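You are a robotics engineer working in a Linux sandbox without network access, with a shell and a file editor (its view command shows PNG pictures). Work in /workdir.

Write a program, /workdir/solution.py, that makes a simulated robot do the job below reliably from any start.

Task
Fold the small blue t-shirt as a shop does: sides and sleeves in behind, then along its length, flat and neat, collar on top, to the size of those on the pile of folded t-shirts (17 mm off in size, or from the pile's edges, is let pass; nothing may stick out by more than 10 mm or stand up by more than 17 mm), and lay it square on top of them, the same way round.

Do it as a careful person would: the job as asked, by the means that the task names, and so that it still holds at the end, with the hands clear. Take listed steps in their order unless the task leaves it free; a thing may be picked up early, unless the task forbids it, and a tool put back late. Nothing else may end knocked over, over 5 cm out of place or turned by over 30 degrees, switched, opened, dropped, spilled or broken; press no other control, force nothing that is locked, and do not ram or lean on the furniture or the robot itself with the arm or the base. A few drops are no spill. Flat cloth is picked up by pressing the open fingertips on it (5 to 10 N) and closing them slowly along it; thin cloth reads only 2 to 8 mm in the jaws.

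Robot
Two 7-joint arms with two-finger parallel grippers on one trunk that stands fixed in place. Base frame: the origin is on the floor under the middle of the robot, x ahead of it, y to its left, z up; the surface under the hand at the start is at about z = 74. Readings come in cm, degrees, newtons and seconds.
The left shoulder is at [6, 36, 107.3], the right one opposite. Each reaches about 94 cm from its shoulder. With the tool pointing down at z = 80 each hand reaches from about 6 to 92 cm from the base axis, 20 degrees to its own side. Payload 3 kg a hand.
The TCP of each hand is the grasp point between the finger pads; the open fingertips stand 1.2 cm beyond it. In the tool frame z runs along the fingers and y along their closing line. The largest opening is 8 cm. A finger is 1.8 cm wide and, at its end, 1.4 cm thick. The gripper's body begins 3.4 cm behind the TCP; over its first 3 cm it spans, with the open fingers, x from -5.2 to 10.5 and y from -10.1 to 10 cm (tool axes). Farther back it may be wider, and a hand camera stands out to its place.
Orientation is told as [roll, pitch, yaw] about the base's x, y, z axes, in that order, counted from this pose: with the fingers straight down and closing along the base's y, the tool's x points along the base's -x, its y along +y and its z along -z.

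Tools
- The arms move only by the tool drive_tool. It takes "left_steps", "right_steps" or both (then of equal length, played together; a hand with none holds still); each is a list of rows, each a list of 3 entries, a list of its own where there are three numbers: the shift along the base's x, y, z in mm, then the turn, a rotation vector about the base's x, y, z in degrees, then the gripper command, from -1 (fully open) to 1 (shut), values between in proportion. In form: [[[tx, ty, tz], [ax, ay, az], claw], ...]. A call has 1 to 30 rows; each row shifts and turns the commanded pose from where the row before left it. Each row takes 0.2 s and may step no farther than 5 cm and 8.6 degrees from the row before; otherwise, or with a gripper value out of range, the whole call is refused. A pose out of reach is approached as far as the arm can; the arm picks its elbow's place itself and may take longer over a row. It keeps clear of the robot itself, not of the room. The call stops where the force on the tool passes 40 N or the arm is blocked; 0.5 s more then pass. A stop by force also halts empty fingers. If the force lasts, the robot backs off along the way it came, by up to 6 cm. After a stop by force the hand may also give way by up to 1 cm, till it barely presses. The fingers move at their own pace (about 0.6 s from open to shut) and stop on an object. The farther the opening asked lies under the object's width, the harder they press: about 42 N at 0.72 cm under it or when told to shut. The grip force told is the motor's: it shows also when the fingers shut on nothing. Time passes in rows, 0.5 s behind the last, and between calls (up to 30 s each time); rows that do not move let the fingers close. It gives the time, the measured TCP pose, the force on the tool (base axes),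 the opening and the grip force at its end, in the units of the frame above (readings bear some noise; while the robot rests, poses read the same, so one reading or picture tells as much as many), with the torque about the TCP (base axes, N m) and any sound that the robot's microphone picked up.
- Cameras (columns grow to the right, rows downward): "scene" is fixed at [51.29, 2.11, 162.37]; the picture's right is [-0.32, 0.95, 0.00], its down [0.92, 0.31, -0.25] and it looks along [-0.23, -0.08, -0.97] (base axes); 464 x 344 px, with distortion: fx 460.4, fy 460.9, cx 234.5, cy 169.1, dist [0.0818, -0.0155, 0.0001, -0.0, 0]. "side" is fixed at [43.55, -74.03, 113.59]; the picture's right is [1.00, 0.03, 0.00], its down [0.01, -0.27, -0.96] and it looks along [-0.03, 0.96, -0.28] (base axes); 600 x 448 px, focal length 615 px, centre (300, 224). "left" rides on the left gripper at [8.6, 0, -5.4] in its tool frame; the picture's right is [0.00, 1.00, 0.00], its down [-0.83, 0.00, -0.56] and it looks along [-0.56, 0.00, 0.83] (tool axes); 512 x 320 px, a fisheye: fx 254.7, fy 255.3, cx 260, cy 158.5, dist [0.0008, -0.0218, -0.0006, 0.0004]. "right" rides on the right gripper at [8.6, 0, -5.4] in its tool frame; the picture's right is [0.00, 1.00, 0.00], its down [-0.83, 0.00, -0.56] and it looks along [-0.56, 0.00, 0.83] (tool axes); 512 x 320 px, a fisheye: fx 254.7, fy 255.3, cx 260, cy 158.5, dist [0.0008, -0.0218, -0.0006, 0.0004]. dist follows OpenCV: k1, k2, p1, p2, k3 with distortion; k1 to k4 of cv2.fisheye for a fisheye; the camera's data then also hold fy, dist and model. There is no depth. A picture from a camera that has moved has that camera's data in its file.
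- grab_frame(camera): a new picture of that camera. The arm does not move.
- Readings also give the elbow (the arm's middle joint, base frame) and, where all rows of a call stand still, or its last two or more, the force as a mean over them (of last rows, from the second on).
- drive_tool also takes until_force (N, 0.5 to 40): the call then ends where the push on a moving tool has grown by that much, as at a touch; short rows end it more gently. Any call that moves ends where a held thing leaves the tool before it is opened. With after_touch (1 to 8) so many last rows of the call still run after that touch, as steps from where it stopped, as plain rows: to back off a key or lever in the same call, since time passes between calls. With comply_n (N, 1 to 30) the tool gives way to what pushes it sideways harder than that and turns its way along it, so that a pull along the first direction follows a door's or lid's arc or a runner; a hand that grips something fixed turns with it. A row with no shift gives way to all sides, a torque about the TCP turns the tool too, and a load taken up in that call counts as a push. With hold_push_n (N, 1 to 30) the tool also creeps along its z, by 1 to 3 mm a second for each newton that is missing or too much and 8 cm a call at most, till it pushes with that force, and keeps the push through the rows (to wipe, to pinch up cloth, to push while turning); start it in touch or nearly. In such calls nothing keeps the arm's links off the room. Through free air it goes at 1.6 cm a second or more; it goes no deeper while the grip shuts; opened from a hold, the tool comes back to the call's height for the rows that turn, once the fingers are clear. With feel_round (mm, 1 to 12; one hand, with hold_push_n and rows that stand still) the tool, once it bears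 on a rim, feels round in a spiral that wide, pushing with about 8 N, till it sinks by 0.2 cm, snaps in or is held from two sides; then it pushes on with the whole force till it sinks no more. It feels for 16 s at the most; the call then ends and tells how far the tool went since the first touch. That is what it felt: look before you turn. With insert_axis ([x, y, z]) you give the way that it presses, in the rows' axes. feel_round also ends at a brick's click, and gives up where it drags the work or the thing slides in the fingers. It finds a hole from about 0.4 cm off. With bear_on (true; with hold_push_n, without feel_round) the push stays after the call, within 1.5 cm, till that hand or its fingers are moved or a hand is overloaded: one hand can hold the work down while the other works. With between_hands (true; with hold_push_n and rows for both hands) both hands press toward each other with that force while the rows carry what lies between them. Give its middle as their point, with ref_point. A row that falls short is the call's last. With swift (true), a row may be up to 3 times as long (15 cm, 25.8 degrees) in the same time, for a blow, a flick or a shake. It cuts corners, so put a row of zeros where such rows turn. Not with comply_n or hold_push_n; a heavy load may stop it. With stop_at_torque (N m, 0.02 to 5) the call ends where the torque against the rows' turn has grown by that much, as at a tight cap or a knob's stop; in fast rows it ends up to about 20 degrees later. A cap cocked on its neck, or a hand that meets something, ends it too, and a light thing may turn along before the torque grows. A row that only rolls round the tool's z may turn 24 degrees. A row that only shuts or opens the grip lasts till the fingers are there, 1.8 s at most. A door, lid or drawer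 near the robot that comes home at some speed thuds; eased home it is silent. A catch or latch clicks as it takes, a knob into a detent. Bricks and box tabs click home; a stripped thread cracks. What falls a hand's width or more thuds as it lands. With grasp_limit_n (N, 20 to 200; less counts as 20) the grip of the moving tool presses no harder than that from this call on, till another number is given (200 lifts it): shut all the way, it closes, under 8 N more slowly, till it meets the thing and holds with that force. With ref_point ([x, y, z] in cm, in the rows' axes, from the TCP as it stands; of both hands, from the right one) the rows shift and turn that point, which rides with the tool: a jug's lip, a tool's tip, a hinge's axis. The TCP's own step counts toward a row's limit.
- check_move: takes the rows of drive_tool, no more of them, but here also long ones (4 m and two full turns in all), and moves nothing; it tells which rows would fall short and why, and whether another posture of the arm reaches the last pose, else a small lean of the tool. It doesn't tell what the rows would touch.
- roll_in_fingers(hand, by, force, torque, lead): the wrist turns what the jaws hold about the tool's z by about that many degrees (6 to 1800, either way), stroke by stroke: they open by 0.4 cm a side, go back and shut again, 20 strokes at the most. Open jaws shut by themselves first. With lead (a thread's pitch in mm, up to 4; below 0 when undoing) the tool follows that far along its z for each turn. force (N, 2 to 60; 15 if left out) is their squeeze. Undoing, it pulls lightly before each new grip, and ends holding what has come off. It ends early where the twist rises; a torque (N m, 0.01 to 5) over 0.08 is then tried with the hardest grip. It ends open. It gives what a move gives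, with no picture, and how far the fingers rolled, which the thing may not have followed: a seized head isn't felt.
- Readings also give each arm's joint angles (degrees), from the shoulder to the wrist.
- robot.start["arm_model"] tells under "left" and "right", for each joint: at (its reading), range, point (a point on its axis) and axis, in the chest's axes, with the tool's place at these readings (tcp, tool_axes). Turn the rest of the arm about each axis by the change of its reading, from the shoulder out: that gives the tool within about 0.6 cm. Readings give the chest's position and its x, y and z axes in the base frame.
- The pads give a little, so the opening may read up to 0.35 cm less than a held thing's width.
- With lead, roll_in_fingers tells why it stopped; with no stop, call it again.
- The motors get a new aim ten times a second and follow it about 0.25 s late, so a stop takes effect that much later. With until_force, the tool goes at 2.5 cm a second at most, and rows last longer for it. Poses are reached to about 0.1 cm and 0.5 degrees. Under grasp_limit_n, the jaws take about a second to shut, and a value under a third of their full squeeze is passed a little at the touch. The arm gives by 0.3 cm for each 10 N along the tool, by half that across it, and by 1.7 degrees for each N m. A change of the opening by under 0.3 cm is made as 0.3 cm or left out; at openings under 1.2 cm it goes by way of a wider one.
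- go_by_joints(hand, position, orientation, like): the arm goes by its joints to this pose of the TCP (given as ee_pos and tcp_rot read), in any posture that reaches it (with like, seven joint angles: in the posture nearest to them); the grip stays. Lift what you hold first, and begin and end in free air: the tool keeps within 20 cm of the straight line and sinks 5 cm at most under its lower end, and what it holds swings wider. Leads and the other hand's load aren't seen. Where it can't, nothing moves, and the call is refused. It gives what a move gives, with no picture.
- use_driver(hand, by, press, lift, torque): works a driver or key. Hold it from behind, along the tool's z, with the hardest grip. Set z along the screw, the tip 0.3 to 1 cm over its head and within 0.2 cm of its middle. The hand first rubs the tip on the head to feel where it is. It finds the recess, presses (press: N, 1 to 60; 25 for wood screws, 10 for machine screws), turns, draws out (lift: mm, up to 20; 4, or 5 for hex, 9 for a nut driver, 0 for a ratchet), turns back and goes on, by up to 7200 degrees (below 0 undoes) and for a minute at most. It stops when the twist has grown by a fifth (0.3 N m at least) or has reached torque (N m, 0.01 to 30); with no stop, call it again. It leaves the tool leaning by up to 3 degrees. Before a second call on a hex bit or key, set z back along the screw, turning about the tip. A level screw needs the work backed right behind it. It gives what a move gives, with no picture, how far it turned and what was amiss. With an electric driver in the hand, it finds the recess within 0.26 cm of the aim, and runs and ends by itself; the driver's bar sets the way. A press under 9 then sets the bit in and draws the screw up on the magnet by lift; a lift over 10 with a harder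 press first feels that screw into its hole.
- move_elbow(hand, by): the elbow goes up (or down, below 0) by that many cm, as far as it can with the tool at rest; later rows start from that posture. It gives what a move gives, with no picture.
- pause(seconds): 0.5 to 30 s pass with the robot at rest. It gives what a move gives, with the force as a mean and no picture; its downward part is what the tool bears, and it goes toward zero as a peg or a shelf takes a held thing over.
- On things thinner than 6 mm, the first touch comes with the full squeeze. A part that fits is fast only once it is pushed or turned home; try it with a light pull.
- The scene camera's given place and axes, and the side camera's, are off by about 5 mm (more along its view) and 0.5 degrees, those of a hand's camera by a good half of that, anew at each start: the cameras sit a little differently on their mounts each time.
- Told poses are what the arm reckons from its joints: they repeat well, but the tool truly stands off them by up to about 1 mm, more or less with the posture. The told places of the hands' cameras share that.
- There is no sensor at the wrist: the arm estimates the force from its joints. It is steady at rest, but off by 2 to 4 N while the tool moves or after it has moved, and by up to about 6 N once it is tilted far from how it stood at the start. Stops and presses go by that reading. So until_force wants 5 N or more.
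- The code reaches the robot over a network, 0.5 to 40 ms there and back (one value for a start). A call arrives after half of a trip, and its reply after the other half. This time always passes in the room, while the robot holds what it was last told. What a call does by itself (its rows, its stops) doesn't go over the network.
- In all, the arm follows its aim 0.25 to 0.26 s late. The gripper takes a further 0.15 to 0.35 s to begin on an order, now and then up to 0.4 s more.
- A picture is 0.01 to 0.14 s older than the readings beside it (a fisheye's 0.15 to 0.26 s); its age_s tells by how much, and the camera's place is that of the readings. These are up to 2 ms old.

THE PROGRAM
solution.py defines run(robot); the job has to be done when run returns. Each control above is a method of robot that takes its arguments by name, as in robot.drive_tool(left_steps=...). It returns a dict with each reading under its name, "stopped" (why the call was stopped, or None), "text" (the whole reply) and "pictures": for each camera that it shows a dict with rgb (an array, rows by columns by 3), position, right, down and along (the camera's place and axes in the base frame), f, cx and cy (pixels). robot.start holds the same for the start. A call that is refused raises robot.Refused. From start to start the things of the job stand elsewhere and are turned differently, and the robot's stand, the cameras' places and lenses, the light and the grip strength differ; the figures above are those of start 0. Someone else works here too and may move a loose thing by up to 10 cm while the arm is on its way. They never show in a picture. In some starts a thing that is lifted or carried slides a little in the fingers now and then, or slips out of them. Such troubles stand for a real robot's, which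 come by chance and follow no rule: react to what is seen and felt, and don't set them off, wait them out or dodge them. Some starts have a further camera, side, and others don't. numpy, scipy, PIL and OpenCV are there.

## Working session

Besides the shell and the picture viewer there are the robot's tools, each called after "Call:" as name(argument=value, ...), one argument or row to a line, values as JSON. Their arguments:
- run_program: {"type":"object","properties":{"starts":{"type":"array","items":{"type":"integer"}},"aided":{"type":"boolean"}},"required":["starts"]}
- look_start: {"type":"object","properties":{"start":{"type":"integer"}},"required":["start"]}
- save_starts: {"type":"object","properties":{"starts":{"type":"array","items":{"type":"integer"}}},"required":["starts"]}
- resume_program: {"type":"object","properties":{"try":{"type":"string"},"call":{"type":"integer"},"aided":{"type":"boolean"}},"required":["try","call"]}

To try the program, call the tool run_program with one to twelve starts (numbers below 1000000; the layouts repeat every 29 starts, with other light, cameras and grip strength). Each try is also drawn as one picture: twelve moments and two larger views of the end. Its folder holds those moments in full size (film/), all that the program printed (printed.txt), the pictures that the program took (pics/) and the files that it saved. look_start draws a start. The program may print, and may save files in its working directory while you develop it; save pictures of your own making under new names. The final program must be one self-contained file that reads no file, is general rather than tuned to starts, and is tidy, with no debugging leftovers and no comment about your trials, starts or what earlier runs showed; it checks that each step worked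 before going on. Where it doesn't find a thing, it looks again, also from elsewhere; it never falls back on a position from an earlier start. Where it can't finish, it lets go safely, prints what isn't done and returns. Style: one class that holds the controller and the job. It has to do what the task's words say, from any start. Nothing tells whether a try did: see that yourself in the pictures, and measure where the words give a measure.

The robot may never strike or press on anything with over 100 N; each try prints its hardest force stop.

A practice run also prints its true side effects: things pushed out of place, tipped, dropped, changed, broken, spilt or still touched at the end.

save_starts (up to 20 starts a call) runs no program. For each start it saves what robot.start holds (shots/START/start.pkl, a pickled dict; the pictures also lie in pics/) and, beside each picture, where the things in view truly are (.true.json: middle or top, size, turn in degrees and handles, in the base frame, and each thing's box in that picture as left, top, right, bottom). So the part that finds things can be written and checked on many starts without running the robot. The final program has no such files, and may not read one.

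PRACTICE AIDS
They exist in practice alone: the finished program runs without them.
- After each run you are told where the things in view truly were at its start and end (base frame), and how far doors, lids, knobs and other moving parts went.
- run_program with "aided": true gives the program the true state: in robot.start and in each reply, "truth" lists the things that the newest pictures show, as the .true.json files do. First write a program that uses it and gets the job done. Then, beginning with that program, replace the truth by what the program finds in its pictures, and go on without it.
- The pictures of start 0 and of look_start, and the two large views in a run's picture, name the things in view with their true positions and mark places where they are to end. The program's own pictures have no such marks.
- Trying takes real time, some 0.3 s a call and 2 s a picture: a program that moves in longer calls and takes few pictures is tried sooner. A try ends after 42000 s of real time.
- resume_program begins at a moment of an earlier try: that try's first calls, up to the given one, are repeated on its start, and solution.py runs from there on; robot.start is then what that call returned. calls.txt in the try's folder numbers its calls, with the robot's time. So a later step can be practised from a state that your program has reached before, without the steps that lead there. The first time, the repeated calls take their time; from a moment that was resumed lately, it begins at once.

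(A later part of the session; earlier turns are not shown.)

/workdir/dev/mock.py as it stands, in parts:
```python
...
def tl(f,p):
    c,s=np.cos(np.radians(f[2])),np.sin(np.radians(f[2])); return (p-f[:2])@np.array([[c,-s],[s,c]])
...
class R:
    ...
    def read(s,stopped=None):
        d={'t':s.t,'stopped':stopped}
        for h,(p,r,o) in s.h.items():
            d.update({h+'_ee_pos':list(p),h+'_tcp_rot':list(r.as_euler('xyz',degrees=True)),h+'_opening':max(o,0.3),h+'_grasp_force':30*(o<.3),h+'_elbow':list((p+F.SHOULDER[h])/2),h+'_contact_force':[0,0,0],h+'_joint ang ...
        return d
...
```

```bash
cd /workdir && sed -n 1,420p src.py
```

```text
"""Fold a t-shirt as a shop does and lay it on the pile of folded ones.

The shirt lies face down. Both hands fold each side in, then the collar half over the
hem half, which brings the front to the top. The packet is turned round on the table,
and the right hand draws it up onto the pile by a corner of its fold.

Lengths are in cm and angles in degrees. A frame is (x, y, heading) on the table; its own
coordinates are (along, across), with "along" pointing toward the collar. A pose is
(x, y, z, yaw, lean toward x, lean toward y, opening).
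"""
import cv2
import numpy as np
from scipy.interpolate import CubicHermiteSpline
from scipy.ndimage import map_coordinates
from scipy.optimize import least_squares
from scipy.spatial.transform import Rotation


class ShirtFolder:
    HANDS = ("left", "right")
    SIDE = {"left": 1, "right": -1}
    OTHER = {"left": "right", "right": "left"}
    SHOULDER = {"left": np.array([6.0, 36.0, 107.3]), "right": np.array([6.0, -36.0, 107.3])}
    WRIST_RANGE = (22.0, 69.0)
    FINGERTIP = 1.2
    TRIES = 4

    # Half of the shirt's outline, from the middle of the hem to the middle of the neck.
    HALF_OUTLINE = np.array([(0, 0), (0, 16.65), (26.2, 16.65), (24.8, 20.45), (33.8, 26.05),
                             (39.35, 16.75), (40.85, 13.45), (43.3, 7.2), (44.9, 5.45),
                             (43.5, 2.8), (43.15, 0)])
    LENGTH = 44.9

    # The top view that all pictures are mapped to.
    CELL = 0.2
    GRID_X = np.arange(8, 116, CELL, dtype=np.float32)
    GRID_Y = np.arange(-85, 75, CELL, dtype=np.float32)

    # Side fold grips: along, across, skew of the closing line, bite, allowance for the fold's roundness.
    SLEEVE = (34.0, 25.9, 10, 3.3, 1.15)
    HEM = (1.8, 16.65, 0, 3.0, 0.3)
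    PRESS = -0.1
    END_BITE = 4.6
    END_ACROSS = 7.5
    END_ROUND = 0.88
    END_LAY = 1.5
    PULL_BITE = 4.2
    PULL_PRESS = 0.55
    PULL_HEIGHT = 2.8
    # A packet drawn by its corner trails like a cart whose axle is this far behind the grip.
    TRAIL = 18.0
    PAT = 1.4
    BEND = 0
    DESCENT = 0.7

    class Trouble(Exception):
        """A step did not work."""

    def __init__(self, robot):
        self.robot = robot
        self.state = robot.start
        self.table = 74.0
        self.rise = 4.0
        self.shirt = self.pile = self.packet = None
        self.length = self.width = self.front = None
        self.folded = set()
        self.bare = np.zeros((len(self.GRID_X), len(self.GRID_Y)), bool)
        self.camera_shift = {hand: self.camera_offset(hand) for hand in self.HANDS}
        self.aim = {hand: np.array([0, 0, 0, 0, 0, 0, self.state[hand + "_opening"]], float) for hand in self.HANDS}
        self.sent = {}
        for hand in self.HANDS:
            self.resync(hand)

    # ------------------------------------------------------------------ geometry

    @staticmethod
    def heading(angle):
        return np.array([np.cos(np.radians(angle)), np.sin(np.radians(angle))])

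    @staticmethod
    def bearing(vector):
        return np.degrees(np.arctan2(vector[1], vector[0]))

    def to_base(self, frame, local):
        c, s = self.heading(frame[2])
        return np.asarray(local) @ np.array([[c, s], [-s, c]]) + frame[:2]

    def to_local(self, frame, points):
        c, s = self.heading(frame[2])
        return (np.asarray(points)[..., :2] - frame[:2]) @ np.array([[c, -s], [s, c]])

    def moved(self, frame, along, across, turn=0):
        return np.append(self.to_base(frame, (along, across)), frame[2] + turn)

    @staticmethod
    def trace(corners):
        return np.vstack([np.linspace(a, b, 12) for a, b in zip(corners, corners[1:])])

    def rectangle(self, margin=0.0):
        corners = np.array([(1, 1), (1, -1), (-1, -1), (-1, 1), (1, 1)])
        return self.trace(corners * (self.length / 2 + margin, self.width / 2 + margin))

    def clearance(self, frame, outline):
        """The least distance of an outline from the pile."""
        local = np.abs(self.to_local(self.pile, self.to_base(frame, outline))) - (self.length / 2, self.width / 2)
        return np.linalg.norm(np.maximum(local, 0), axis=1).min()

    def span(self, hand, frame, along, across):
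        """The level distance of a point of the frame from a shoulder."""
        return np.linalg.norm(self.to_base(frame, (along, across)) - self.SHOULDER[hand][:2])

    # -------------------------------------------------------------------- motion

    def pose(self, point, height, yaw, opening, lean=(0, 0)):
        """The fingertips this high above a point of the table."""
        return np.array([*point, self.table + self.FINGERTIP + height, yaw, *lean, opening], float)

    @staticmethod
    def changed(pose, shift=(0, 0), up=0.0, opening=None):
        return np.array([*(pose[:2] + shift), pose[2] + up, *pose[3:6], pose[6] if opening is None else opening])

    @staticmethod
    def attitude(yaw, lean):
        return Rotation.from_rotvec((lean[1], -lean[0], 0), degrees=True) * Rotation.from_euler("z", yaw, degrees=True)

    def stretch(self, hand, pose):
        """The distance of the wrist from the shoulder."""
        outward = self.heading(self.bearing(pose[:2] - self.SHOULDER[hand][:2]))
        wrist = pose[:3] + self.attitude(pose[3], pose[4:6]).apply((0, 0, 20.7)) - 8.8 * np.append(outward, 0)
        return np.linalg.norm(wrist - self.SHOULDER[hand])

    def command(self, hand, pose):
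        """The TCP's place and attitude for a pose; the hand leans where the arm would be too straight or too bent."""
        stretch, (least, most) = self.stretch(hand, pose), self.WRIST_RANGE
        outward, ahead = self.heading(self.bearing(pose[:2] - self.SHOULDER[hand][:2])), self.heading(pose[3])
        share = outward @ ahead
        extra = (ahead * np.clip(3.6 * max(stretch - most, 0) * share / (share ** 2 + 0.08), -15, 15)
                 - outward * np.clip(3 * (least - stretch), 0, 16))
        cosine, sine = self.heading(np.linalg.norm(extra))
        return pose[:3] + (0, 0, 0.9 * sine + self.FINGERTIP * (cosine - 1)), self.attitude(pose[3], pose[4:6] + extra)

    def place_of(self, hand):
        return np.array(self.state[hand + "_ee_pos"], float)

    def resync(self, hand):
        """Take the measured pose as the commanded one."""
        attitude = Rotation.from_euler("xyz", self.state[hand + "_tcp_rot"], degrees=True)
        down = attitude.apply((0, 0, -1))
        lean = self.heading(self.bearing(down)) * np.degrees(np.arccos(min(-down[2], 1)))
        turn = (self.attitude(self.aim[hand][3], lean).inv() * attitude).as_rotvec(degrees=True)[2]
        self.aim[hand] = np.array([*self.place_of(hand), self.aim[hand][3] + turn, *lean, self.aim[hand][6]])
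        self.sent[hand] = (self.place_of(hand), attitude)

    def rows_through(self, hand, begin, poses):
        rows = []
        for pose in poses:
            place, attitude = self.command(hand, pose)
            rows.append([(10 * (place - begin[0])).tolist(), (attitude * begin[1].inv()).as_rotvec(degrees=True).tolist(),
                         float(np.clip(1 - pose[6] / 4, -1, 1))])
            begin = (place, attitude)
        return rows

    def subdivide(self, begins, ends):
        """Poses for each hand from begin to end, in steps that one row may take."""
        for count in range(1, 100):
            legs = {hand: np.linspace(begins[hand], ends[hand], count + 1)[1:] for hand in ends}
            rows = [row for hand in ends for row in self.rows_through(hand, self.command(hand, begins[hand]), legs[hand])]
            if all(np.linalg.norm(shift) < 47 and np.linalg.norm(turn) < 8 for shift, turn, _ in rows):
                return legs
        raise self.Trouble("a move is too long")

    def drive(self, steps, **options):
        rows = {hand + "_steps": self.rows_through(hand, self.sent[hand], poses) for hand, poses in steps.items()}
        self.state = self.robot.drive_tool(**rows, **options)
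        stopped = self.state["stopped"]
        for hand, poses in steps.items():
            self.aim[hand], self.sent[hand] = poses[-1], self.command(hand, poses[-1])
            if not stopped and np.linalg.norm(self.sent[hand][0] - self.place_of(hand)) > 1.5:
                stopped = f"the {hand} hand fell short"
        if stopped:
            for hand in steps:
                self.resync(hand)
        return stopped

    def move(self, **paths):
        """Drive one hand or both together through their waypoints."""
        steps = {hand: [self.aim[hand]] for hand in paths}
        for waypoints in zip(*paths.values()):
            legs = self.subdivide({hand: steps[hand][-1] for hand in paths}, dict(zip(paths, waypoints)))
            for hand in paths:
                steps[hand].extend(legs[hand])
        for first in range(1, len(next(iter(steps.values()))), 30):
            stopped = self.drive({hand: poses[first:first + 30] for hand, poses in steps.items()})
            if stopped:
                raise self.Trouble(stopped)

    def travel(self, **goals):
        """Go to new poses above the things on the table; two hands pass each other on their own sides."""
        middle = np.mean([(self.aim[hand][1], goal[1]) for hand, goal in goals.items()])
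        paths = {}
        for hand, goal in goals.items():
            ways = np.array([self.aim[hand], goal])
            ways[:, 2] = np.maximum(ways[:, 2], self.table + 10)
            ways[:, 0] = np.maximum(ways[:, 0], 38)
            if len(goals) == 2:
                ways[:, 1] += self.SIDE[hand] * np.maximum(16 - self.SIDE[hand] * (ways[:, 1] - middle), 0)
            paths[hand] = [*ways, goal]
        self.move(**paths)
        for hand in goals:
            self.raise_elbow(hand)

    def raise_elbow(self, hand):
        """Bring an elbow that has drifted sideways back above the line from shoulder to hand."""
        line = np.append(self.SHOULDER[hand][:2], self.bearing(self.place_of(hand) - self.SHOULDER[hand]))
        along, across = self.to_local(line, self.state[hand + "_elbow"])
        if abs(across) > 9 and along > 5:
            self.state = self.robot.move_elbow(hand=hand, by=10)

    def feel(self, hand, point, expected):
        """The height of the surface at a point, by touch."""
        above = self.pose(point, expected - self.table + 2.5, self.aim[hand][3], 4.0)
        self.travel(**{hand: above})
        for rows in (12, 25):
            self.drive({hand: [self.aim[hand]] * rows}, hold_push_n=6)
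            if self.state[hand + "_contact_force"][2] > 3:
                break
        else:
            raise self.Trouble("no surface is felt")
        height = self.place_of(hand)[2] - self.FINGERTIP
        self.resync(hand)
        self.move(**{hand: [self.changed(self.aim[hand], up=8)]})
        self.resync(hand)
        return height

    # -------------------------------------------------------------------- vision

    def camera_offset(self, hand):
        """How far a hand's camera sits to the right of its told place, from the open fingers' mirror line."""
        picture = self.state["pictures"][hand]
        grey = cv2.GaussianBlur(picture["rgb"].min(axis=2).astype(np.float32), (0, 0), 1.0)
        slope = cv2.Sobel(np.log(grey + 20), cv2.CV_32F, 1, 0)[235:280]
        told = float(self.project(picture, *self.place_of(hand))[0])
        arms, doubled = np.arange(85, 135), round(2 * told) + np.arange(-40, 41)
        scores = [-(slope[:, k // 2 - arms] * slope[:, k - k // 2 + arms]).sum() for k in doubled]
        return 0.048 * (told - doubled[np.argmax(scores)] / 2)

    def corrected(self, camera, picture):
        shift = self.camera_shift.get(camera, 0.0)
        return {**picture, "position": np.array(picture["position"]) + shift * np.array(picture["right"])}

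    def look(self, *cameras):
        return [self.corrected(camera, self.robot.grab_frame(camera=camera)["pictures"][camera]) for camera in cameras]

    def viewpoint(self, hand, frame, floor, distance):
        """The pose within reach from which a hand's camera looks most steeply down on a frame's origin."""
        for lean in range(-12, 16, 3):
            pose = self.pose(frame[:2], floor - self.FINGERTIP, frame[2], 4.0, lean * self.heading(frame[2]))
            pose[:3] += self.attitude(pose[3], pose[4:6]).apply((8.6 - 0.48 * distance, 0, 0.88 * distance - 5.4))
            if self.stretch(hand, pose) < self.WRIST_RANGE[1]:
                break
        return pose

    @staticmethod
    def project(picture, x, y, z):
        """Pixel coordinates of base-frame points; -1 where the camera cannot see them."""
        offset = [v - np.float32(p) for v, p in zip((x, y, z), picture["position"])]
        a, b, depth = (sum(v * np.float32(c) for v, c in zip(offset, picture[axis]))
                       for axis in ("right", "down", "along"))
        k = [float(v) for v in picture.get("dist", np.zeros(5))]
        if picture.get("model") == "fisheye":
            radius = np.hypot(a, b) + 1e-6
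            angle = np.arctan2(radius, depth)
            t = angle * angle
            scale = angle * (1 + t * (k[0] + t * (k[1] + t * (k[2] + t * k[3])))) / radius
            seen = angle < 1.0
        else:
            front = np.maximum(depth, 1)
            t = np.minimum((a * a + b * b) / (front * front), 1)
            scale = (1 + t * (k[0] + t * (k[1] + t * k[4]))) / front
            seen = (depth > 1) & (t < 0.8)
        column = picture["f"] * a * scale + picture["cx"]
        row = picture.get("fy", picture["f"]) * b * scale + picture["cy"]
        return np.where(seen, column, -1).astype(np.float32), row.astype(np.float32)

    def top_view(self, picture, colour, height):
        """Two masks on a plane at that height above the table: what has the colour, and the table round it."""
        r, g, b = cv2.split(cv2.GaussianBlur(picture["rgb"].astype(np.float32), (0, 0), 0.7))
        total = r + g + b + 15
        cool, red = (b - r) / total, (r - 2 * g + b) / total - 0.09
        around = cool < -0.1
        if colour == "blue":
            sure = (cool > 0.12) & (b > 1.1 * g)
            score = np.where(cv2.dilate(sure.astype(np.uint8), np.ones((5, 5))) > 0, cool, np.minimum(cool, -0.02))
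        elif colour == "red":
            score, around = red, around & (red < -0.05)
        else:
            warm = (r - g) / total
            score = np.minimum(warm - 0.65 * np.percentile(np.append(warm[around & (red < -0.05)], 0.1), 70), -0.1 - cool)
        maps = self.project(picture, self.GRID_X[:, None], self.GRID_Y[None, :], np.float32(self.table + height))
        found = cv2.remap(score.astype(np.float32), *maps, cv2.INTER_LINEAR, borderValue=-1) > 0
        found = cv2.morphologyEx(found.astype(np.uint8), cv2.MORPH_OPEN, cv2.getStructuringElement(cv2.MORPH_CROSS, (3, 3)))
        return found > 0, cv2.remap(around.astype(np.uint8), *maps, cv2.INTER_NEAREST) > 0

    def map_table(self, pictures):
        """Add what the pictures show of the table top."""
        for picture in pictures:
            seen = self.top_view(picture, "wood", 0)[0] | self.top_view(picture, "blue", 0)[0]
            self.bare |= cv2.morphologyEx(seen.astype(np.uint8), cv2.MORPH_OPEN, np.ones((9, 9))) > 0

    def on_table(self, points):
        cells = (points - (self.GRID_X[0], self.GRID_Y[0])) / self.CELL
        return map_coordinates(self.bare.view(np.uint8), cells.T, order=0) > 0

    def cells(self, mask):
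        return np.column_stack([self.GRID_X[rows], self.GRID_Y[columns]]).astype(float)

    def edge_points(self, view):
        """Points where the cloth borders on the table or the pile, and not on a finger."""
        cloth, around = (mask.astype(np.uint8) for mask in view)
        rim = cv2.morphologyEx(cloth, cv2.MORPH_GRADIENT, cv2.getStructuringElement(cv2.MORPH_CROSS, (3, 3)))
        return self.cells((rim > 0) & (cv2.dilate(around, np.ones((7, 7), np.uint8)) > 0))

    def shirt_views(self, pictures):
        return [self.top_view(picture, "blue", 0.2 + 0.15 * len(self.folded)) for picture in pictures]

    def shape(self):
        """Signed distances from the shirt's outline as far as it is folded, on a 1 mm grid."""
        outline = np.vstack([self.HALF_OUTLINE, self.HALF_OUTLINE[::-1] * (1, -1)])
        mask = np.zeros((1000, 1000), np.uint8)
        cv2.fillPoly(mask, [np.round((outline[:, ::-1] * 10 + (500, 200)) * 16).astype(np.int32)], 1, shift=4)
        for hand in self.folded:
            mask[:, self.SIDE[hand] * (np.arange(1000) - 500) > self.width * 5] = 0
        return (cv2.distanceTransform(1 - mask, cv2.DIST_L2, 5) - cv2.distanceTransform(mask, cv2.DIST_L2, 5)) / 10

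    @staticmethod
    def outside(shape, local):
        return map_coordinates(shape, (local * 10 + (200, 500)).T, order=1, mode="nearest")

    def search(self, views):
        """The frame in which the shirt best covers the cloth that the views show."""
        shape = self.shape()
        score = np.clip(sum(cloth.astype(np.float32) - around for cloth, around in views), -1, 1)
        score = cv2.copyMakeBorder(score[::5, ::5], 36, 36, 36, 36, cv2.BORDER_CONSTANT, value=0)
        offsets = np.stack(np.meshgrid(np.arange(-36, 37), np.arange(-36, 37), indexing="ij"), -1).reshape(-1, 2)
        best = (150, None)
        for angle in range(-90, 91, 5):
            local = self.to_local(np.array([0, 0, angle]), offsets) + (self.LENGTH / 2, 0)
            stamp = (self.outside(shape, local) < 0).astype(np.float32).reshape(73, 73)
            _, value, _, (column, row) = cv2.minMaxLoc(cv2.matchTemplate(score, stamp, cv2.TM_CCORR))
            if value > best[0]:
                best = (value, self.moved(np.array([self.GRID_X[0] + row, self.GRID_Y[0] + column, angle]), -self.LENGTH / 2, 0))
        return best[1]

    def fit(self, points, frame):
        """Refine the shirt's frame on edge points; also gives the share of them that lie on its outline."""
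        if len(points) < 100:
            return frame, 0.0
        shape, points = self.shape(), points[::max(1, len(points) // 800)]
        for scale in (1.5, 0.3):
            frame = least_squares(lambda f: self.outside(shape, self.to_local(f, points)), frame, loss="cauchy",
                                  f_scale=scale, max_nfev=25).x
        return frame, float(np.mean(np.abs(self.outside(shape, self.to_local(frame, points))) < 1.0))

    def nudge(self, points, site):
        """The shirt's frame, shifted so that it fits best round one site."""
        shape = self.shape()
        points = points[np.linalg.norm(points - site, axis=1) < 8]
        points = points[np.abs(self.outside(shape, self.to_local(self.shirt, points))) < 2]
        if len(points) < 40:
            return self.shirt
        shift = least_squares(lambda d: np.append(self.outside(shape, self.to_local(self.shirt, points - d)), d), (0.01, 0.01),
                              loss="cauchy", f_scale=0.3, diff_step=0.1).x
        return self.shirt + np.append(shift, 0)

    @staticmethod
    def line(along, across):
        """Robust straight line across = offset + slope * along."""
        return least_squares(lambda p: p[0] + p[1] * along - across, (np.median(across), 0), loss="cauchy", f_scale=0.2).x

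    def square_up(self, points, frame, start, end):
        """Centre a frame between the two folded sides; gives it with the width at both ends."""
        local = self.to_local(frame, points)
        local = local[(local[:, 0] > start + 2) & (local[:, 0] < end - 4) & (np.abs(local[:, 1]) > 5) & (np.abs(local[:, 1]) < 14)]
        sides = [local[local[:, 1] * side > 0] for side in (1, -1)]
        if min(len(side) for side in sides) < 30:
            raise self.Trouble("the folded sides are not seen")
        left, right = (self.line(*side.T) for side in sides)
        offset, slope = (left + right) / 2
        return self.moved(frame, 0, offset, np.degrees(np.arctan(slope))), [(left - right) @ (1, along) for along in (start, end)]

    def contour(self, picture, colour, height):
        """The outer border of the largest patch of that colour."""
        cloth = cv2.morphologyEx(self.top_view(picture, colour, height)[0].astype(np.uint8), cv2.MORPH_CLOSE, np.ones((7, 7)))
        border = max(cv2.findContours(cloth, cv2.RETR_EXTERNAL, cv2.CHAIN_APPROX_NONE)[0], key=cv2.contourArea, default=None)
        if border is None or cv2.contourArea(border) * self.CELL ** 2 < 100:
            return None
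        return np.column_stack([self.GRID_X[border[:, 0, 1]], self.GRID_Y[border[:, 0, 0]]]).astype(float)

    def box(self, points, heading):
        """Frame (middle, heading of the collar), length and width of a folded shirt."""
        middle, _, angle = cv2.minAreaRect(points.astype(np.float32))
        frame = np.array([*middle, angle + 90 * round((heading - angle) / 90)])
        frame, widths = self.square_up(points, frame, -10.5, 11.5)
        along, across = self.to_local(frame, points).T
        fold = np.median(along[(np.abs(across) < 6) & (along < 0)])
        collar = np.mean([along[(across * side > 0) & (along > 0)].max() for side in (1, -1)])
        return self.moved(frame, (fold + collar) / 2, 0), collar - fold + self.CELL, np.mean(widths) + self.CELL

    def collar_heading(self, points):
        """The heading of a folded shirt's end with the neck opening."""
        middle, size, angle = cv2.minAreaRect(points.astype(np.float32))
        frame = np.array([*middle, angle + (90 if size[0] < size[1] else 0)])
        along, across = self.to_local(frame, points).T
        centre, horns = along[np.abs(across) < 1.5], along[np.abs(np.abs(across) - 5) < 1.5]
        if min(len(centre), len(horns)) == 0:
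            return 0.0
        turned = horns.max() - centre.max() < centre.min() - horns.min()
        return (frame[2] + 180 * turned + 180) % 360 - 180
```

```bash
cd /workdir && sed -n 420,780p src.py
```

```text
    # ------------------------------------------------------------------- finding

    def look_round(self):
        """Pictures of the whole table, first from the fixed cameras and then from each hand in three places."""
        yield self.look(*(camera for camera in self.robot.start["pictures"]))
        for x, y in ((55, 18), (50, 45), (72, 25)):
            self.travel(**{hand: self.viewpoint(hand, np.array([x, y * side, 0.0]), 0, 42) for hand, side in self.SIDE.items()})
            yield self.look(*self.HANDS)

    def locate_shirt(self, views=None):
        """Find the shirt anywhere on the table."""
        views = views or []
        for pictures in self.look_round():
            views += self.shirt_views(pictures)
            self.shirt = self.search(views)
            if self.shirt is not None:
                return
        raise self.Trouble("the blue shirt is not seen")

    def inspect_shirt(self, far):
        """Measure the shirt from above with both hands; gives its edge points."""
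        for _ in range(self.TRIES):
            self.travel(**{hand: self.viewpoint(hand, self.moved(self.shirt, 31 if hand == far else 16, 16 * side), 0, 36)
                           for hand, side in self.SIDE.items()})
            pictures = self.look(*self.HANDS)
            self.map_table(pictures)
            views = self.shirt_views(pictures)
            points = np.vstack([self.edge_points(view) for view in views])
            frame, match = self.fit(points, self.shirt)
            self.note("inspect", frame, match)
            if match > 0.7:
                self.shirt = frame
                return points
            self.locate_shirt(views)
        raise self.Trouble("the shirt does not have the expected shape")

    def measure_folded(self, frame, colour, floor):
        """Frame, length and width of a folded shirt near a frame, from above by the right hand."""
        for _ in range(self.TRIES):
            facing = frame - (0, 0, 180 * round(frame[2] / 180))
            self.travel(right=self.viewpoint("right", facing, floor + 1, 33))
            pictures = self.look("right")
            self.map_table(pictures)
            points = self.contour(pictures[0], colour, floor + 1)
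            if points is None:
                frame = np.append(self.sighting(colour, floor + 1), frame[2])
                continue
            middle = np.array(cv2.minAreaRect(points.astype(np.float32))[0])
            if np.linalg.norm(middle - frame[:2]) > 4:
                frame = np.append(middle, frame[2])
                continue
            found, length, width = self.box(points, self.collar_heading(points) if colour == "red" else frame[2])
            self.note(colour, found, length, width)
            return found, length, width
        raise self.Trouble(f"the folded {colour} shirt cannot be measured")

    def sighting(self, colour, height):
        """Roughly where a folded shirt lies."""
        for pictures in self.look_round():
            borders = [border for border in (self.contour(picture, colour, height) for picture in pictures) if border is not None]
            if borders:
                return np.median([border.mean(axis=0) for border in borders], axis=0)
        raise self.Trouble(f"the folded {colour} shirt is not seen")

    def measure_pile(self):
        self.pile, length, width = self.measure_folded(self.pile, "red", self.rise - 2)
        return length, width

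    # --------------------------------------------------------------------- cloth

    def slide(self, frame, goals, sites, height):
        """Press open fingertips on the cloth at each hand's site and slide it through the goal frames."""
        def at(where, hand, above):
            along, across, yaw = sites[hand]
            return self.pose(self.to_base(where, (along, across)), height + above, where[2] + yaw, 8.0)

        self.travel(**{hand: at(frame, hand, 7) for hand in sites})
        path = []
        for begin, end in zip([frame] + goals, goals):
            count = int(max(np.linalg.norm((end - begin)[:2]) / 3, abs(end[2] - begin[2]) / 7.5)) + 1
            path += list(np.linspace(begin, end, count + 1)[1:])
        self.move(**{hand: [at(frame, hand, above) for above in (2.5, 1.2, 0.6, 0.3, 0.1, 0, 0)]
                     + [at(where, hand, 0) for where in path] + [at(path[-1], hand, above) for above in (0, 3.5, 8)] for hand in sites})

    def edge_grip(self, point, outward, bite, yaw):
        """The pose for pinching an edge: the outer finger, a little the lower one, comes down just beside it."""
        return self.pose(point + self.heading(outward) * (0.35 - bite / 2), 0, yaw, bite, -3 * self.heading(outward))

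    def pinch(self, grips, height):
        """Press the open fingertips down and sweep the edge in against the inner finger."""
        self.move(**{hand: [self.changed(grip, up=height + above) for above in (5, 2.3, 1.2, 0.7, 0.4, 0.2, 0)]
                     for hand, grip in grips.items()})
        paths = {}
        for hand, grip in grips.items():
            bite, inward = grip[6], self.heading(self.bearing(grip[4:6]))
            paths[hand] = [self.changed(grip, inward * share * bite / 2, height, opening)
                           for share, opening in ((0.1, 0.75 * bite), (0.4, 0.5 * bite), (0.7, 1.1), (1, 1.1), (1, 0))]
        self.move(**paths)

    def holds(self, hand):
        return self.state[hand + "_opening"] > 0.12 and self.state[hand + "_grasp_force"] > 3

    def release(self, hands):
        self.move(**{hand: [self.changed(self.aim[hand], up=up, opening=3.0) for up in (0.4, 0.6, 1, 3, 9)] for hand in hands})

    def grasp(self, sight, hands, height):
        """Pinch where sight() gives grips for the free hands; a hand that misses looks and tries again."""
        free = list(hands)
        for attempt in range(self.TRIES):
            grips = sight(free)
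            self.pinch({hand: grips[hand] for hand in free}, height - 0.07 * attempt)
            free = [hand for hand in hands if not self.holds(hand)]
            if not free:
                return
            self.release(free)
        raise self.Trouble("the cloth cannot be pinched")

    def turn_over(self, axis, creases, heights, twists, roundness):
        """Swing the held edge over the crease, in half an ellipse, and lay it down."""
        paths = {hand: [] for hand in self.HANDS}
        for hand in self.HANDS:
            local = self.to_local(self.shirt, self.aim[hand])
            radius = local[axis] - creases[hand]
            for share in np.linspace(0, 1, 15)[1:]:
                local[axis] = creases[hand] + radius * np.cos(np.pi * share)
                height = roundness * abs(radius) * np.sin(np.pi * share) + 0.3 + (heights[hand] - 0.3) * share
                paths[hand].append(self.pose(self.to_base(self.shirt, local), height, self.aim[hand][3] + twists[hand] * share, 0))
        self.move(**paths)

    def let_go(self, onward):
        """Open with the rear finger at rest, tip the held edge over with it, and rise."""
        steps = ((0.5, 0, 1.5), (1.3, 0, 3), (2.2, 0, 3), (3.2, 0, 3), (4.2, 0.3, 3), (5, 3, 3), (4, 7, 3))
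        self.move(**{hand: [self.changed(self.aim[hand], ahead * self.heading(angle), up, opening) for ahead, up, opening in steps]
                     for hand, angle in onward.items()})

    # ----------------------------------------------------------------------- job

    def survey(self):
        """Find the shirt and the pile, and feel the heights of the table and the pile."""
        self.map_table([self.corrected(hand, self.robot.start["pictures"][hand]) for hand in self.HANDS])
        self.locate_shirt()
        self.pile = np.append(self.sighting("red", self.rise), 0)
        self.inspect_shirt("right")
        self.measure_pile()
        self.rise = self.feel("right", self.pile[:2], self.table + self.rise)
        self.table = self.feel("left", self.to_base(self.shirt, (20, 8)), self.table) - 0.1
        self.note("felt", self.table, self.rise)
        self.table, self.rise = 74.0, 4.2
        # The rounded rim makes the pile look about a centimetre smaller than it is.
        self.length, self.width = np.add(self.measure_pile(), 1.05)
        self.inspect_shirt("right")
        self.front = min(self.to_base(self.shirt, [(0, 16.6), (0, -16.6)])[:, 0].min(), self.to_base(self.pile, self.rectangle())[:, 0].min())

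    def nearest_place(self, outline, suits):
        """The frame nearest to the shirt's that suits, keeps off the pile and does not pass the table's front edge."""
        pivot = self.moved(self.shirt, self.LENGTH / 2, 0)
        gap = self.clearance(self.shirt, outline)
        if suits(self.shirt, 0) and gap > 2.5:
            return None
        moves = [np.array([x, y, turn]) for x in range(-14, 15) for y in range(-22, 23) for turn in range(-24, 25, 4)]
        for move in sorted(moves, key=lambda m: np.hypot(np.hypot(m[0], m[1]), m[2] / 2)):
            goal = self.moved(pivot + move, -self.LENGTH / 2, 0)
            if (suits(goal, 0.7) and self.to_base(goal, outline)[:, 0].min() > self.front - 0.5 and self.clearance(goal, outline) > 3.2
                    and self.clearance((self.shirt + goal) / 2, outline) > min(gap, 3) - 0.3):
                return goal
        raise self.Trouble("there is no room to fold the shirt")

    def make_room(self):
        """Slide the flat shirt, if need be, to where both hands can fold it."""
        def suits(frame, margin):
            return all(self.span(hand, frame, 34, -7 * side) < 81.5 - margin and self.span(hand, frame, 2, 2 * side) > 30 + margin
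                       for hand, side in self.SIDE.items())

        outline = self.trace(np.vstack([self.HALF_OUTLINE[1:7], self.HALF_OUTLINE[6:0:-1] * (1, -1)]))
        for _ in range(self.TRIES):
            goal = self.nearest_place(outline, suits)
            if goal is None:
                return
            self.note("make room", self.shirt, goal)
            lead = "left" if self.to_local(self.shirt, self.to_base(goal, (22, 0)))[1] > 0 else "right"
            side = self.SIDE[lead]
            self.slide(self.shirt, [goal], {lead: (32.5, 17.5 * side, 0), self.OTHER[lead]: (5, 9.5 * side, 0)}, 0.1)
            self.shirt = goal
            self.inspect_shirt("right")
        raise self.Trouble("the shirt does not slide")

    def fold_side(self, far):
        """Fold in the side of the hand `far`, which takes the sleeve while the other takes the hem."""
        side, near = self.SIDE[far], self.OTHER[far]
        sites = {far: self.SLEEVE, near: self.HEM}

        def grip(hand, frame):
            along, across, skew, bite, _ = sites[hand]
            return self.edge_grip(self.to_base(frame, (along, side * across)), frame[2] + side * (90 - skew), bite, frame[2] - side * skew)

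        def sight(hands):
            for _ in range(self.TRIES):
                self.move(**{hand: [self.changed(grip(hand, self.shirt), up=10)] for hand in hands})
                seen = {hand: self.edge_points(view) for hand, view in zip(hands, self.shirt_views(self.look(*hands)))}
                if len(hands) == 2:
                    points = np.vstack(list(seen.values()))
                    frame, match = self.fit(points[self.to_local(self.shirt, points)[:, 1] * side > -5], self.shirt)
                    self.note("close look", frame, match)
                    if match < 0.7 or np.linalg.norm((frame - self.shirt)[:2]) > 2.5:
                        self.inspect_shirt(far)
                        continue
                    self.shirt = frame
                return {hand: grip(hand, self.nudge(seen[hand], grip(hand, self.shirt)[:2])) for hand in hands}
            raise self.Trouble("the shirt's side is not seen")

        self.grasp(sight, self.HANDS, self.PRESS)
        skew = self.SLEEVE[2]
        self.turn_over(1, {hand: side * (self.width / 2 + site[4]) for hand, site in sites.items()},
                       {far: 1.8 if self.folded else 1.4, near: 1.1}, {far: 2 * side * skew, near: 0}, 0.88)
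        self.let_go({far: self.shirt[2] - side * (90 - skew), near: self.shirt[2] - side * 90})
        self.folded.add(far)
        points = self.inspect_shirt("left")
        local = self.to_local(self.shirt, points)
        local = local[(local[:, 1] * side > 5) & (local[:, 0] > 2) & (local[:, 0] < 40)]
        self.note("side", far, self.line(*local.T) * (1, 40), np.percentile(local[:, 1] * side, 99))
        if len(self.folded) == 2:
            self.shirt, widths = self.square_up(points, self.shirt, 0, self.LENGTH)
            self.note("strip", self.shirt, widths)

    def fold_length(self):
        """Take the shoulders and lay the collar half on the hem half."""
        def suits(frame, margin):
            return frame[0] > 27 + margin and all(self.span(hand, frame, 41.2, self.END_ACROSS * side) < 79 - margin
                                                  and self.span(hand, frame, 0, self.END_ACROSS * side) > 32 + margin
                                                  for hand, side in self.SIDE.items())

        def sight(hands):
            for _ in range(self.TRIES):
                if len(hands) == 2:
                    self.travel(**{hand: self.pose(self.to_base(self.shirt, (30, 15 * side)), 20, self.shirt[2] - 90 * side, self.END_BITE)
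                                   for hand, side in self.SIDE.items()})
                    points = np.vstack([self.edge_points(view) for view in self.shirt_views(self.look(*hands))])
                    frame, match = self.fit(points, self.shirt)
                    if match < 0.7 or np.linalg.norm((frame - self.shirt)[:2]) > 3.5:
                        self.inspect_shirt("left")
                        continue
                    self.shirt, widths = self.square_up(points, frame, 0, self.LENGTH)
                    self.note("strip", self.shirt, match, widths)
                edge = np.interp(self.END_ACROSS - 0.9, *self.HALF_OUTLINE[8:4:-1, ::-1].T)
                return {hand: self.edge_grip(self.to_base(self.shirt, (edge, side * self.END_ACROSS)), self.shirt[2],
                                             self.END_BITE, self.shirt[2] - 90 * side) for hand, side in self.SIDE.items()}
            raise self.Trouble("the shirt's shoulders are not seen")

        goal = self.nearest_place(self.rectangle(0) * (self.LENGTH / self.length, 1) + (self.LENGTH / 2, 0), suits)
        if goal is not None:
            self.note("strip goal", self.shirt, goal)
            self.slide(self.shirt, [goal], {"left": (33, 0, 0), "right": (9, 0, 0)}, 0.45)
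            self.shirt = goal
        self.grasp(sight, self.HANDS, 0.1)
        both = dict.fromkeys
        self.turn_over(0, both(self.HANDS, self.LENGTH - self.length - 0.3), both(self.HANDS, self.END_LAY), both(self.HANDS, 0), self.END_ROUND)
        self.let_go(both(self.HANDS, self.shirt[2] + 180))
        self.packet = self.moved(self.shirt, self.LENGTH - 1.5 * self.length - 1, 0, 180)
        self.travel(left=self.pose((60, np.clip(self.packet[1] + 33, 28, 44)), 26, 0, 4.0),
                    right=self.viewpoint("right", self.packet - (0, 0, 180), 1, 33))
        self.measure_packet(0)

    def measure_packet(self, floor):
        self.packet, *self.size = self.measure_folded(self.packet, "blue", floor)

    def corner_grip(self):
        """The grip on the right corner of the packet's fold, along its diagonal."""
        corner = self.to_base(self.packet, 0.4 - np.array(self.size) / 2)
        return self.edge_grip(corner, self.packet[2] + 220, self.PULL_BITE, self.packet[2] - 50)

    def staging_place(self):
        """Where the packet has to lie for being drawn onto the pile: on its diagonal, or curving in from its side."""
        axle = (self.TRAIL - 10.5) * self.heading(40)
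        for bend in range(self.BEND, 61, 5):
            for distance in np.arange(20, 45, 0.5):
                rear = np.append(self.to_base(self.pile, axle + distance * self.heading(40 + bend / 2)), self.pile[2] + bend)
                frame = self.moved(rear, *-axle)
                if self.clearance(frame, self.rectangle()) > 3:
                    break
            outline = self.to_base(frame, self.rectangle(3))
            beside_pile = np.all(np.abs(self.to_local(self.pile, outline)) < (self.length / 2 + 8, self.width / 2 + 8), axis=1)
            if np.all(self.on_table(outline) | beside_pile) and self.span("right", frame, -3, 0) < 81:
                self.note("stage", bend, frame)
                return frame
        raise self.Trouble("there is no room beside the pile")

    def bring_to_pile(self):
        """Turn the packet the pile's way round and slide it to the staging place."""
        self.measure_pile()
        stage = self.staging_place()
        middle = self.packet + (max(0, self.front + 16 - self.packet[0]), 0, 0)
        while self.clearance(middle, np.zeros((1, 2))) < 18:
            middle += (0, 1, 0)
        turned = np.append(middle[:2], stage[2] + 0.04 * (stage[2] - middle[2]))
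        self.slide(self.packet, [middle, turned], {"right": (0, 0, 0)}, 0.7)
        self.packet = np.append(middle[:2], stage[2])
        self.measure_packet(0)
        for _ in range(self.TRIES):
            if np.linalg.norm((self.packet - stage)[:2]) < 1.5 and abs(self.packet[2] - stage[2]) < 5:
                return
            site = -3 if self.span("right", stage, 0, 0) > 78 else 0
            self.slide(self.packet, [stage], {"right": (site, 0, 0)}, 0.7)
            self.packet = stage
            self.measure_packet(0)
        raise self.Trouble("the folded shirt does not slide to the pile")

    def draw_onto_pile(self):
        """Lift the corner and draw the packet up, steering so that it ends square on the pile."""
        def sight(hands):
            self.travel(right=self.changed(self.corner_grip(), up=7))
            return {"right": self.corner_grip()}

        self.grasp(sight, ["right"], self.PULL_PRESS)
        held = self.to_local(self.packet, self.aim["right"])
        ends = [self.to_base(frame, held + self.TRAIL * self.heading(40)) for frame in (self.packet, self.pile)]
        ways = [np.linalg.norm(ends[1] - ends[0]) * self.heading(frame[2] + 220) for frame in (self.packet, self.pile)]
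        axle = CubicHermiteSpline((0, 1), ends, ways)
        distance, path = np.linalg.norm(ways[0]), []
        for share in (0, 0.02, 0.05, *np.linspace(0.1, 1, 13)):
            height = min(2 + 110 * share, self.rise + self.PULL_HEIGHT, self.rise + 1.2 + self.DESCENT * distance * (1 - share))
            course = (self.bearing(axle(share, 1)) - self.pile[2]) % 360 + self.pile[2]
            path.append(self.pose(axle(share) + self.TRAIL * self.heading(course), height, course - 270, 0))
        self.drag(path)
        self.let_go({"right": self.pile[2] + 220})
        self.packet = self.pile.copy()
        self.measure_packet(self.rise)

    def drag(self, path):
        self.move(right=path)

    def pat(self):
        """Press the packet flat with the open fingertips."""
        for along in (-9.5, -7):
            path = []
            for across in (-3.5, -1.2, 1.2, 3.5):
                over = self.pose(self.to_base(self.packet, (along, across)), self.rise + self.PAT, self.packet[2], 8.0)
                path += [self.changed(over, up=up) for up in (3, 1, 0.3, 0, 0, 3)]
            self.travel(right=path[0])
            self.move(right=path)
            self.measure_packet(self.rise)

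    def note(self, *things):
        pass

    def run(self):
        self.survey()
        self.make_room()
        self.fold_side("right")
        self.fold_side("left")
        self.fold_length()
        self.bring_to_pile()
        self.draw_onto_pile()
        self.pat()


def run(robot):
    ShirtFolder(robot).run()
```

```bash
cd /workdir && cat dev/mock.py; echo ------; cat dev/tail.py; echo ------; cat dev/xres.py; echo -----; cat dev/x4.py; echo -----; cat dev/par.py; echo ----; cat dev/var.py; cat runs/012_start82/calls.txt | sed -n 60,110p
```

```text
# offline dry run with synthetic pictures and perfect arms: catches exceptions, prints plans, reach and hand distances
import sys; sys.path[:0]=['/workdir','/workdir/dev']
import src, time, pickle, cv2, numpy as np, traceback
from scipy.spatial.transform import Rotation as Ro
exec(open('/workdir/dev/layouts.py').read())
FRONT=[20,20,20,20,25,30,20,30,30,20,20,20,20,20,25,25,20,20,30,35,20,25,25,20,20,20,25,30,20]
np.set_printoptions(precision=1,suppress=True,linewidth=200)
F=src.ShirtFolder
def tb(f,l):
    c,s=np.cos(np.radians(f[2])),np.sin(np.radians(f[2])); return np.asarray(l)@np.array([[c,s],[-s,c]])+f[:2]
def tl(f,p):
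    c,s=np.cos(np.radians(f[2])),np.sin(np.radians(f[2])); return (p-f[:2])@np.array([[c,-s],[s,c]])
def inpoly(loc,poly):
    m=np.zeros((1200,1200),'u1'); cv2.fillPoly(m,[np.round(poly[:,::-1]*10+600).astype('i4')],1)
    i=np.clip(np.round(loc*10+600),0,1199).astype(int); return m[i[...,0],i[...,1]]>0
OUT=np.vstack([F.HALF_OUTLINE,F.HALF_OUTLINE[::-1]*(1,-1)])
def pk(l,w):
    h=np.array([(-l/2,0),(-l/2,w/2),(l/2-2,w/2),(l/2-1.4,7),(l/2,5.4),(l/2-1.6,0)]); return np.vstack([h,h[::-1]*(1,-1)])
class Refused(Exception): pass
class R:
    Refused=Refused
    def __init__(s,n):
        s.n=n; s.real=pickle.load(open(f'/workdir/shots/{n}/start.pkl','rb')); s.t=0
        s.h={h:[np.array(s.real[h+'_ee_pos'],float),Ro.from_euler('xyz',s.real[h+'_tcp_rot'],degrees=True),8.0] for h in F.HANDS}
        s.shirt=np.array(LAYOUTS[n][:3]); s.pile=np.array(LAYOUTS[n][3:]); s.folded=set(); s.packet=None; s.floor=0
        s.start={**s.real}; s.far={h:(0,0) for h in F.HANDS}; s.near={h:(99,0) for h in F.HANDS}; s.gap=(99,0); s.tag=''
    def read(s,stopped=None):
        d={'t':s.t,'stopped':stopped}
        for h,(p,r,o) in s.h.items():
            d.update({h+'_ee_pos':list(p),h+'_tcp_rot':list(r.as_euler('xyz',degrees=True)),h+'_opening':max(o,0.3),h+'_grasp_force':30*(o<.3),h+'_elbow':list((p+F.SHOULDER[h])/2),h+'_contact_force':[0,0,0],h+'_joint angles':[0]*7})
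        return d
    def drive_tool(s,left_steps=None,right_steps=None,until_force=None,**k):
        st={h:v for h,v in (('left',left_steps),('right',right_steps)) if v}
        n=len(next(iter(st.values()))); assert 1<=n<=30 and all(len(v)==n for v in st.values())
        for i in range(n):
            s.t+=.2
            for h,v in st.items():
                a,b,c=v[i]; assert np.linalg.norm(a)<=50 and np.linalg.norm(b)<=8.6 and -1<=c<=1,(a,b,c)
                s.h[h]=[s.h[h][0]+np.array(a)/10,Ro.from_rotvec(b,degrees=True)*s.h[h][1],4*(1-c)]
                p,r,_=s.h[h]; o=(p-F.SHOULDER[h])*(1,1,0); w=p+r.apply((0,0,20.7))-8.8*o/np.linalg.norm(o); d=np.linalg.norm(w-F.SHOULDER[h])
                s.far[h]=max(s.far[h],(round(d,1),s.tag),key=lambda x:x[0]); s.near[h]=min(s.near[h],(round(d,1),s.tag),key=lambda x:x[0])
                if until_force:
                    z=75.3+4.1*(np.abs(tl(s.pile,p[:2]))<(11,9)).all()
                    if p[2]<z: p[2]=z; s.t+=.5; return s.read('touch')
            pts=[np.array([p+r.apply((x,y,z)) for x in(-10.5,-5,0,5) for y in np.linspace(-10,10,5) for z in (3.4,10)]+[p]) for p,r,_ in s.h.values()]
            s.gap=min(s.gap,(round(np.linalg.norm(pts[0][:,None]-pts[1],axis=2).min(),1),s.tag),key=lambda x:x[0])
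        s.t+=.5; return s.read()
    def move_elbow(s,**k): return s.read()
    def grab_frame(s,camera):
        if camera not in s.h or s.t==0: return {**s.read(),'pictures':{camera:s.real['pictures'][camera]}}
        p,r,_=s.h[camera]; T=lambda v:r.apply(np.array(v)*(-1,1,-1))
        pic=dict(position=p+T((8.6,0,-5.4)),right=T((0,1,0)),down=T((-.829,0,-.559)),along=T((-.559,0,.829)),f=255,cx=256,cy=160,model='fisheye',dist=[0]*4)
        u,v=np.meshgrid((np.arange(512)-256)/255,(np.arange(320)-160)/255); th=np.hypot(u,v)+1e-9
        ray=(np.sin(th)/th)[...,None]*(u[...,None]*pic['right']+v[...,None]*pic['down'])+np.cos(th)[...,None]*pic['along']
        hit=lambda z:pic['position'][:2]+ray[...,:2]*((z-pic['position'][2])/np.minimum(ray[...,2],-1e-3))[...,None]
        im=np.zeros((320,512,3),'u1')+(150,150,120); q=hit(74); fx=FRONT[s.n]
        im[(q[...,0]>fx)&(q[...,0]<fx+75)&(q[...,1]<55)&(q[...,1]>-72)&~((q[...,0]>fx+66)&(q[...,1]<-42))]=(200,150,85)
        im[inpoly(tl(s.pile,hit(77.2)),pk(21.6,17.7))]=(190,70,65)
        if s.packet is None:
            l=tl(s.shirt,hit(74.3)); m=inpoly(l,OUT)
            for h in s.folded: m&=l[...,1]*F.SIDE[h]<9.4
        else: m=inpoly(tl(s.packet,hit(75+s.floor)),pk(22.6,18.9))
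        im[m]=(50,105,160); im[250:,190:225]=40; im[250:,290:325]=40
        pic['rgb']=im.astype('u1'); return {**s.read(),'pictures':{camera:pic}}
class M(F):
    def camera_offset(s,h): return 0.0
    def slide(s,frame,goals,*a):
        s.robot.tag='slide'; super().slide(frame,goals,*a); r=s.robot
        if r.packet is None: r.shirt=goals[-1].copy()
        else: r.packet=goals[-1]+(0,0,-.04*(goals[-1][2]-frame[2]))
    def turn_over(s,axis,creases,*a):
        r=s.robot; r.tag='turn%d'%axis; super().turn_over(axis,creases,*a)
        if axis: r.folded.add('left' if creases['left']>0 else 'right')
        else: r.packet=np.append(tb(r.shirt,(10,0)),r.shirt[2]+180)
    def let_go(s,onward,*a,**k):
        r=s.robot; r.tag='letgo%d'%len(onward); super().let_go(onward,*a,**k); r.tag='after'
        if len(onward)==1: r.packet=r.pile.copy(); r.floor=4.2
    def pinch(s,*a): s.robot.tag='pinch'; super().pinch(*a); s.robot.tag='carry'
    def note(s,*a):
        if V or a[0] in('make room','strip goal','stage'): print('   ',*a)
V=len(sys.argv)==2
for n in map(int,sys.argv[1:]) if sys.argv[1:] else range(29):
    r=R(n); t=time.time()
    try: M(r).run()
    except Exception as e: traceback.print_exc(limit=-3)
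    print(n,'t=%.0f cpu %.0f'%(r.t,time.time()-t),'far',*[f'{v[0]}{v[1]}' for v in r.far.values()],'near',*[f'{v[0]}{v[1]}' for v in r.near.values()],'gap',*r.gap,flush=True)
------


import os, pickle, time, traceback
START = int(os.getcwd().split('start')[-1]) if 'start' in os.getcwd() else 0
np.set_printoptions(precision=2, suppress=True, linewidth=250)
def log(*a):
    with open('log.txt', 'a') as f: print(*[round(float(x), 2) if isinstance(x, (float, np.floating)) else np.array(x) if isinstance(x, (list, tuple)) and x and isinstance(x[0], (float, np.floating)) else x for x in a], file=f)
class Dev(ShirtFolder):
    n = 0; truth = None
    def snap(self, tag, *cams):
        out = []
        for c in cams:
            try: r = self.robot.grab_frame(camera=c)
            except Exception: continue
            p = r['pictures'][c]; out.append(self.corrected(c, p)); self.truth = r.get('truth')
            pickle.dump(out[-1], open(f'{self.n:02d}{tag}_{c}.pkl', 'wb')); cv2.imwrite(f'{self.n:02d}{tag}_{c}.png', p['rgb'][..., ::-1])
        self.n += 1
        return out
    def look(self, *cams):
        out = self.snap('look', *cams); log('  look', self.n - 1)
        for t in self.truth or []:
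            if 'red t' in t['name']: log('  Tred', t['centre'], t['yaw'] + 90)
            if 'blue t' in t['name']: log('  Tblue', t['centre'], t['own_corners'], t['neck'], 'top', t['top_z'], t['corners'])
        return out
    def show(self, hands, stopped):
        s = self.state
        log('  t=%.1f' % s['t'], stopped or '', *['|%s %s err%s F%s o%.2f g%.0f' % (h[0], s[h+'_ee_pos'], self.place_of(h)-self.sent[h][0], s[h+'_contact_force'], s[h+'_opening'], s[h+'_grasp_force']) for h in hands])
        log('    J', *['%s %s' % (s[h+'_elbow'], s[h+'_joint angles']) for h in hands])
    def drive(self, rows, **o):
        stopped = super().drive(rows, **o); self.show(rows, stopped)
        if stopped and 'until_force' not in o: log('STOP', {h: p[-1] for h, p in rows.items()}, self.state['text'][:600])
        return stopped
    def raise_elbow(self, hand):
        t = self.state['t']; super().raise_elbow(hand)
        if self.state['t'] != t: log('elbow', hand); self.show([hand], self.state['stopped'])
    def pinch(self, grips, *a, **k):
        r = super().pinch(grips, *a, **k); self.snap('pinch', *grips); log('pinch', [(self.state[h+'_opening'], self.state[h+'_grasp_force']) for h in grips]); return r
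    def let_go(self, onward, *a, **k):
        if len(onward) == 1: self.snap('over', *onward)
        return super().let_go(onward, *a, **k)
    def note(self, *t): log(*t)
def run(robot):
    d = Dev(robot); d.__dict__.update(VARIANTS.get(START, {})); log(VARIANTS.get(START, {}))
    try: d.run()
    except Exception as e: log('EXC', traceback.format_exc(limit=-4)); print('EXC', repr(e)[:150])
    d.snap('end', 'side', 'scene')
------


class X(Dev):
    def camera_offset(s, h): return 0.0
    def look(s, *cams):
        return super().look(*cams)
    def peek(s, tag, *cams):
        s.snap(tag, *cams)
        for t in s.truth or []:
            if 'red t' in t['name']: log(tag, 'Tred', t['centre'], t['yaw'] + 90, 'tcp', s.place_of('right'))
    def drag(s, path):
        for a, b in ((0, 6), (6, 8), (8, 10), (10, 13), (13, 16)):
            s.move(right=path[a:b]); s.peek('drag', 'left')
def run(robot):
    d = X(robot); d.__dict__.update(PARAMS); log(PARAMS)
    try: go(d)
    except Exception as e: log('EXC', traceback.format_exc(limit=-4)); print('EXC', repr(e)[:150])
-----
def go(s):
    s.table, s.rise, s.length, s.width = 74.0, 4.2, 22.9, 18.95
    s.pile = np.array([51.52, -38.56, 34.76]); s.packet = np.array([60.06, -6.62, 34.45]); s.size = (22.72, 20.12); s.bare[:] = True
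    s.aim['right'][3] = s.state['right_tcp_rot'][2]; s.resync('right')
    s.move(left=[s.pose((78, 30), 20, -60, 4.0), s.pose((76, 14), 14, -105, 4.0, 30 * s.heading(-105))])
    if s.BEND:
        stage = s.staging_place(); s.slide(s.packet, [stage], {'right': (0, 0, 0)}, 0.7); s.packet = stage; s.measure_packet(0)
    s.draw_onto_pile()
    s.snap('end', 'side')
-----
PARAMS=dict(PULL_HEIGHT=10)
----
VARIANTS={71:dict(END_ROUND=0.8),60:dict(PAT=1.0),48:dict(END_LAY=2.0),64:dict(PULL_PRESS=0.3)}
60 93.7 s drive_tool
61 94.8 s drive_tool
62 94.9 s grab_frame
63 98.0 s drive_tool
64 98.0 s grab_frame
65 102.9 s drive_tool
66 109.5 s drive_tool
67 110.4 s drive_tool
68 112.2 s drive_tool
69 112.2 s grab_frame
70 114.3 s drive_tool
71 118.6 s drive_tool
72 120.4 s drive_tool
73 120.4 s grab_frame
74 122.9 s drive_tool
75 124.9 s drive_tool
76 127.3 s drive_tool
77 127.4 s grab_frame
78 130.6 s drive_tool
79 130.6 s grab_frame
80 132.6 s drive_tool
81 134.9 s drive_tool
82 135.0 s grab_frame
83 137.1 s drive_tool
84 142.6 s drive_tool
85 144.6 s drive_tool
86 144.6 s grab_frame
87 146.7 s drive_tool
88 152.1 s drive_tool
89 154.2 s drive_tool
90 154.3 s grab_frame
91 154.5 s grab_frame
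92 154.5 s grab_frame
```

```bash
cd /workdir && python - <<'E'
s=open('dev/mock.py').read()
old="        s.t+=.5; return s.read()\n    def move_elbow"
new="""        s.t+=.5
        if k.get('hold_push_n'):
            h=next(iter(st)); p=s.h[h][0]; p[2]=75.5+3.7*(np.abs(tl(s.pile,p[:2]))<(11,9)).all(); return {**s.read(),h+'_contact_force':[0,0,6]}
        return s.read()
    def move_elbow"""
assert s.count(old)==1
open('dev/mock.py','w').write(s.replace(old,new))
E
timeout 500 python dev/mock.py 24 1 13; cat src.py dev/tail.py dev/xres.py dev/x4.py dev/par.py > solution.py; ls runs
```

```text
    strip goal [19.9  6.6  0.4] [28.   3.1  4.4]
    stage 0 [60.5 -6.9 34. ]
24 t=130 cpu 5 far 60.4pinch 66.4pinch near 23.0after 27.2after gap 4.2 slide
    make room [29.9 15.7 -2.4] [28.9 14.7 -2.4]
    strip goal [28.9 14.7 -2.2] [31.9  8.1  1.8]
    stage 0 [ 74.6 -30.2 -28.9]
1 t=142 cpu 5 far 63.5pinch 69.3letgo2 near 22.6after 18.6letgo1 gap 5.0 pinch
    make room [27.3 20.3 -7.9] [29.3 17.3 -7.9]
    strip goal [29.2 17.2 -7.8] [34.2 13.2 -7.8]
    stage 0 [59.4 -4.3 10.9]
13 t=139 cpu 5 far 67.2pinch 69.6letgo2 near 22.4after 20.8letgo1 gap 5.0 pinch
002_start1
004_start1
005_start1
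005_start18
005_start26
005_start4
006_start120
006_start149
006_start178
006_start207
006_start236
006_start33
006_start62
006_start91
007_start149
007_start178
007_start207
007_start236
007_start265
008_start207
009_start207
010_start4
011_start31
011_start35
011_start36
011_start42
011_start53
011_start56
012_start30
012_start46
012_start48
012_start60
012_start64
012_start65
012_start71
012_start82
```

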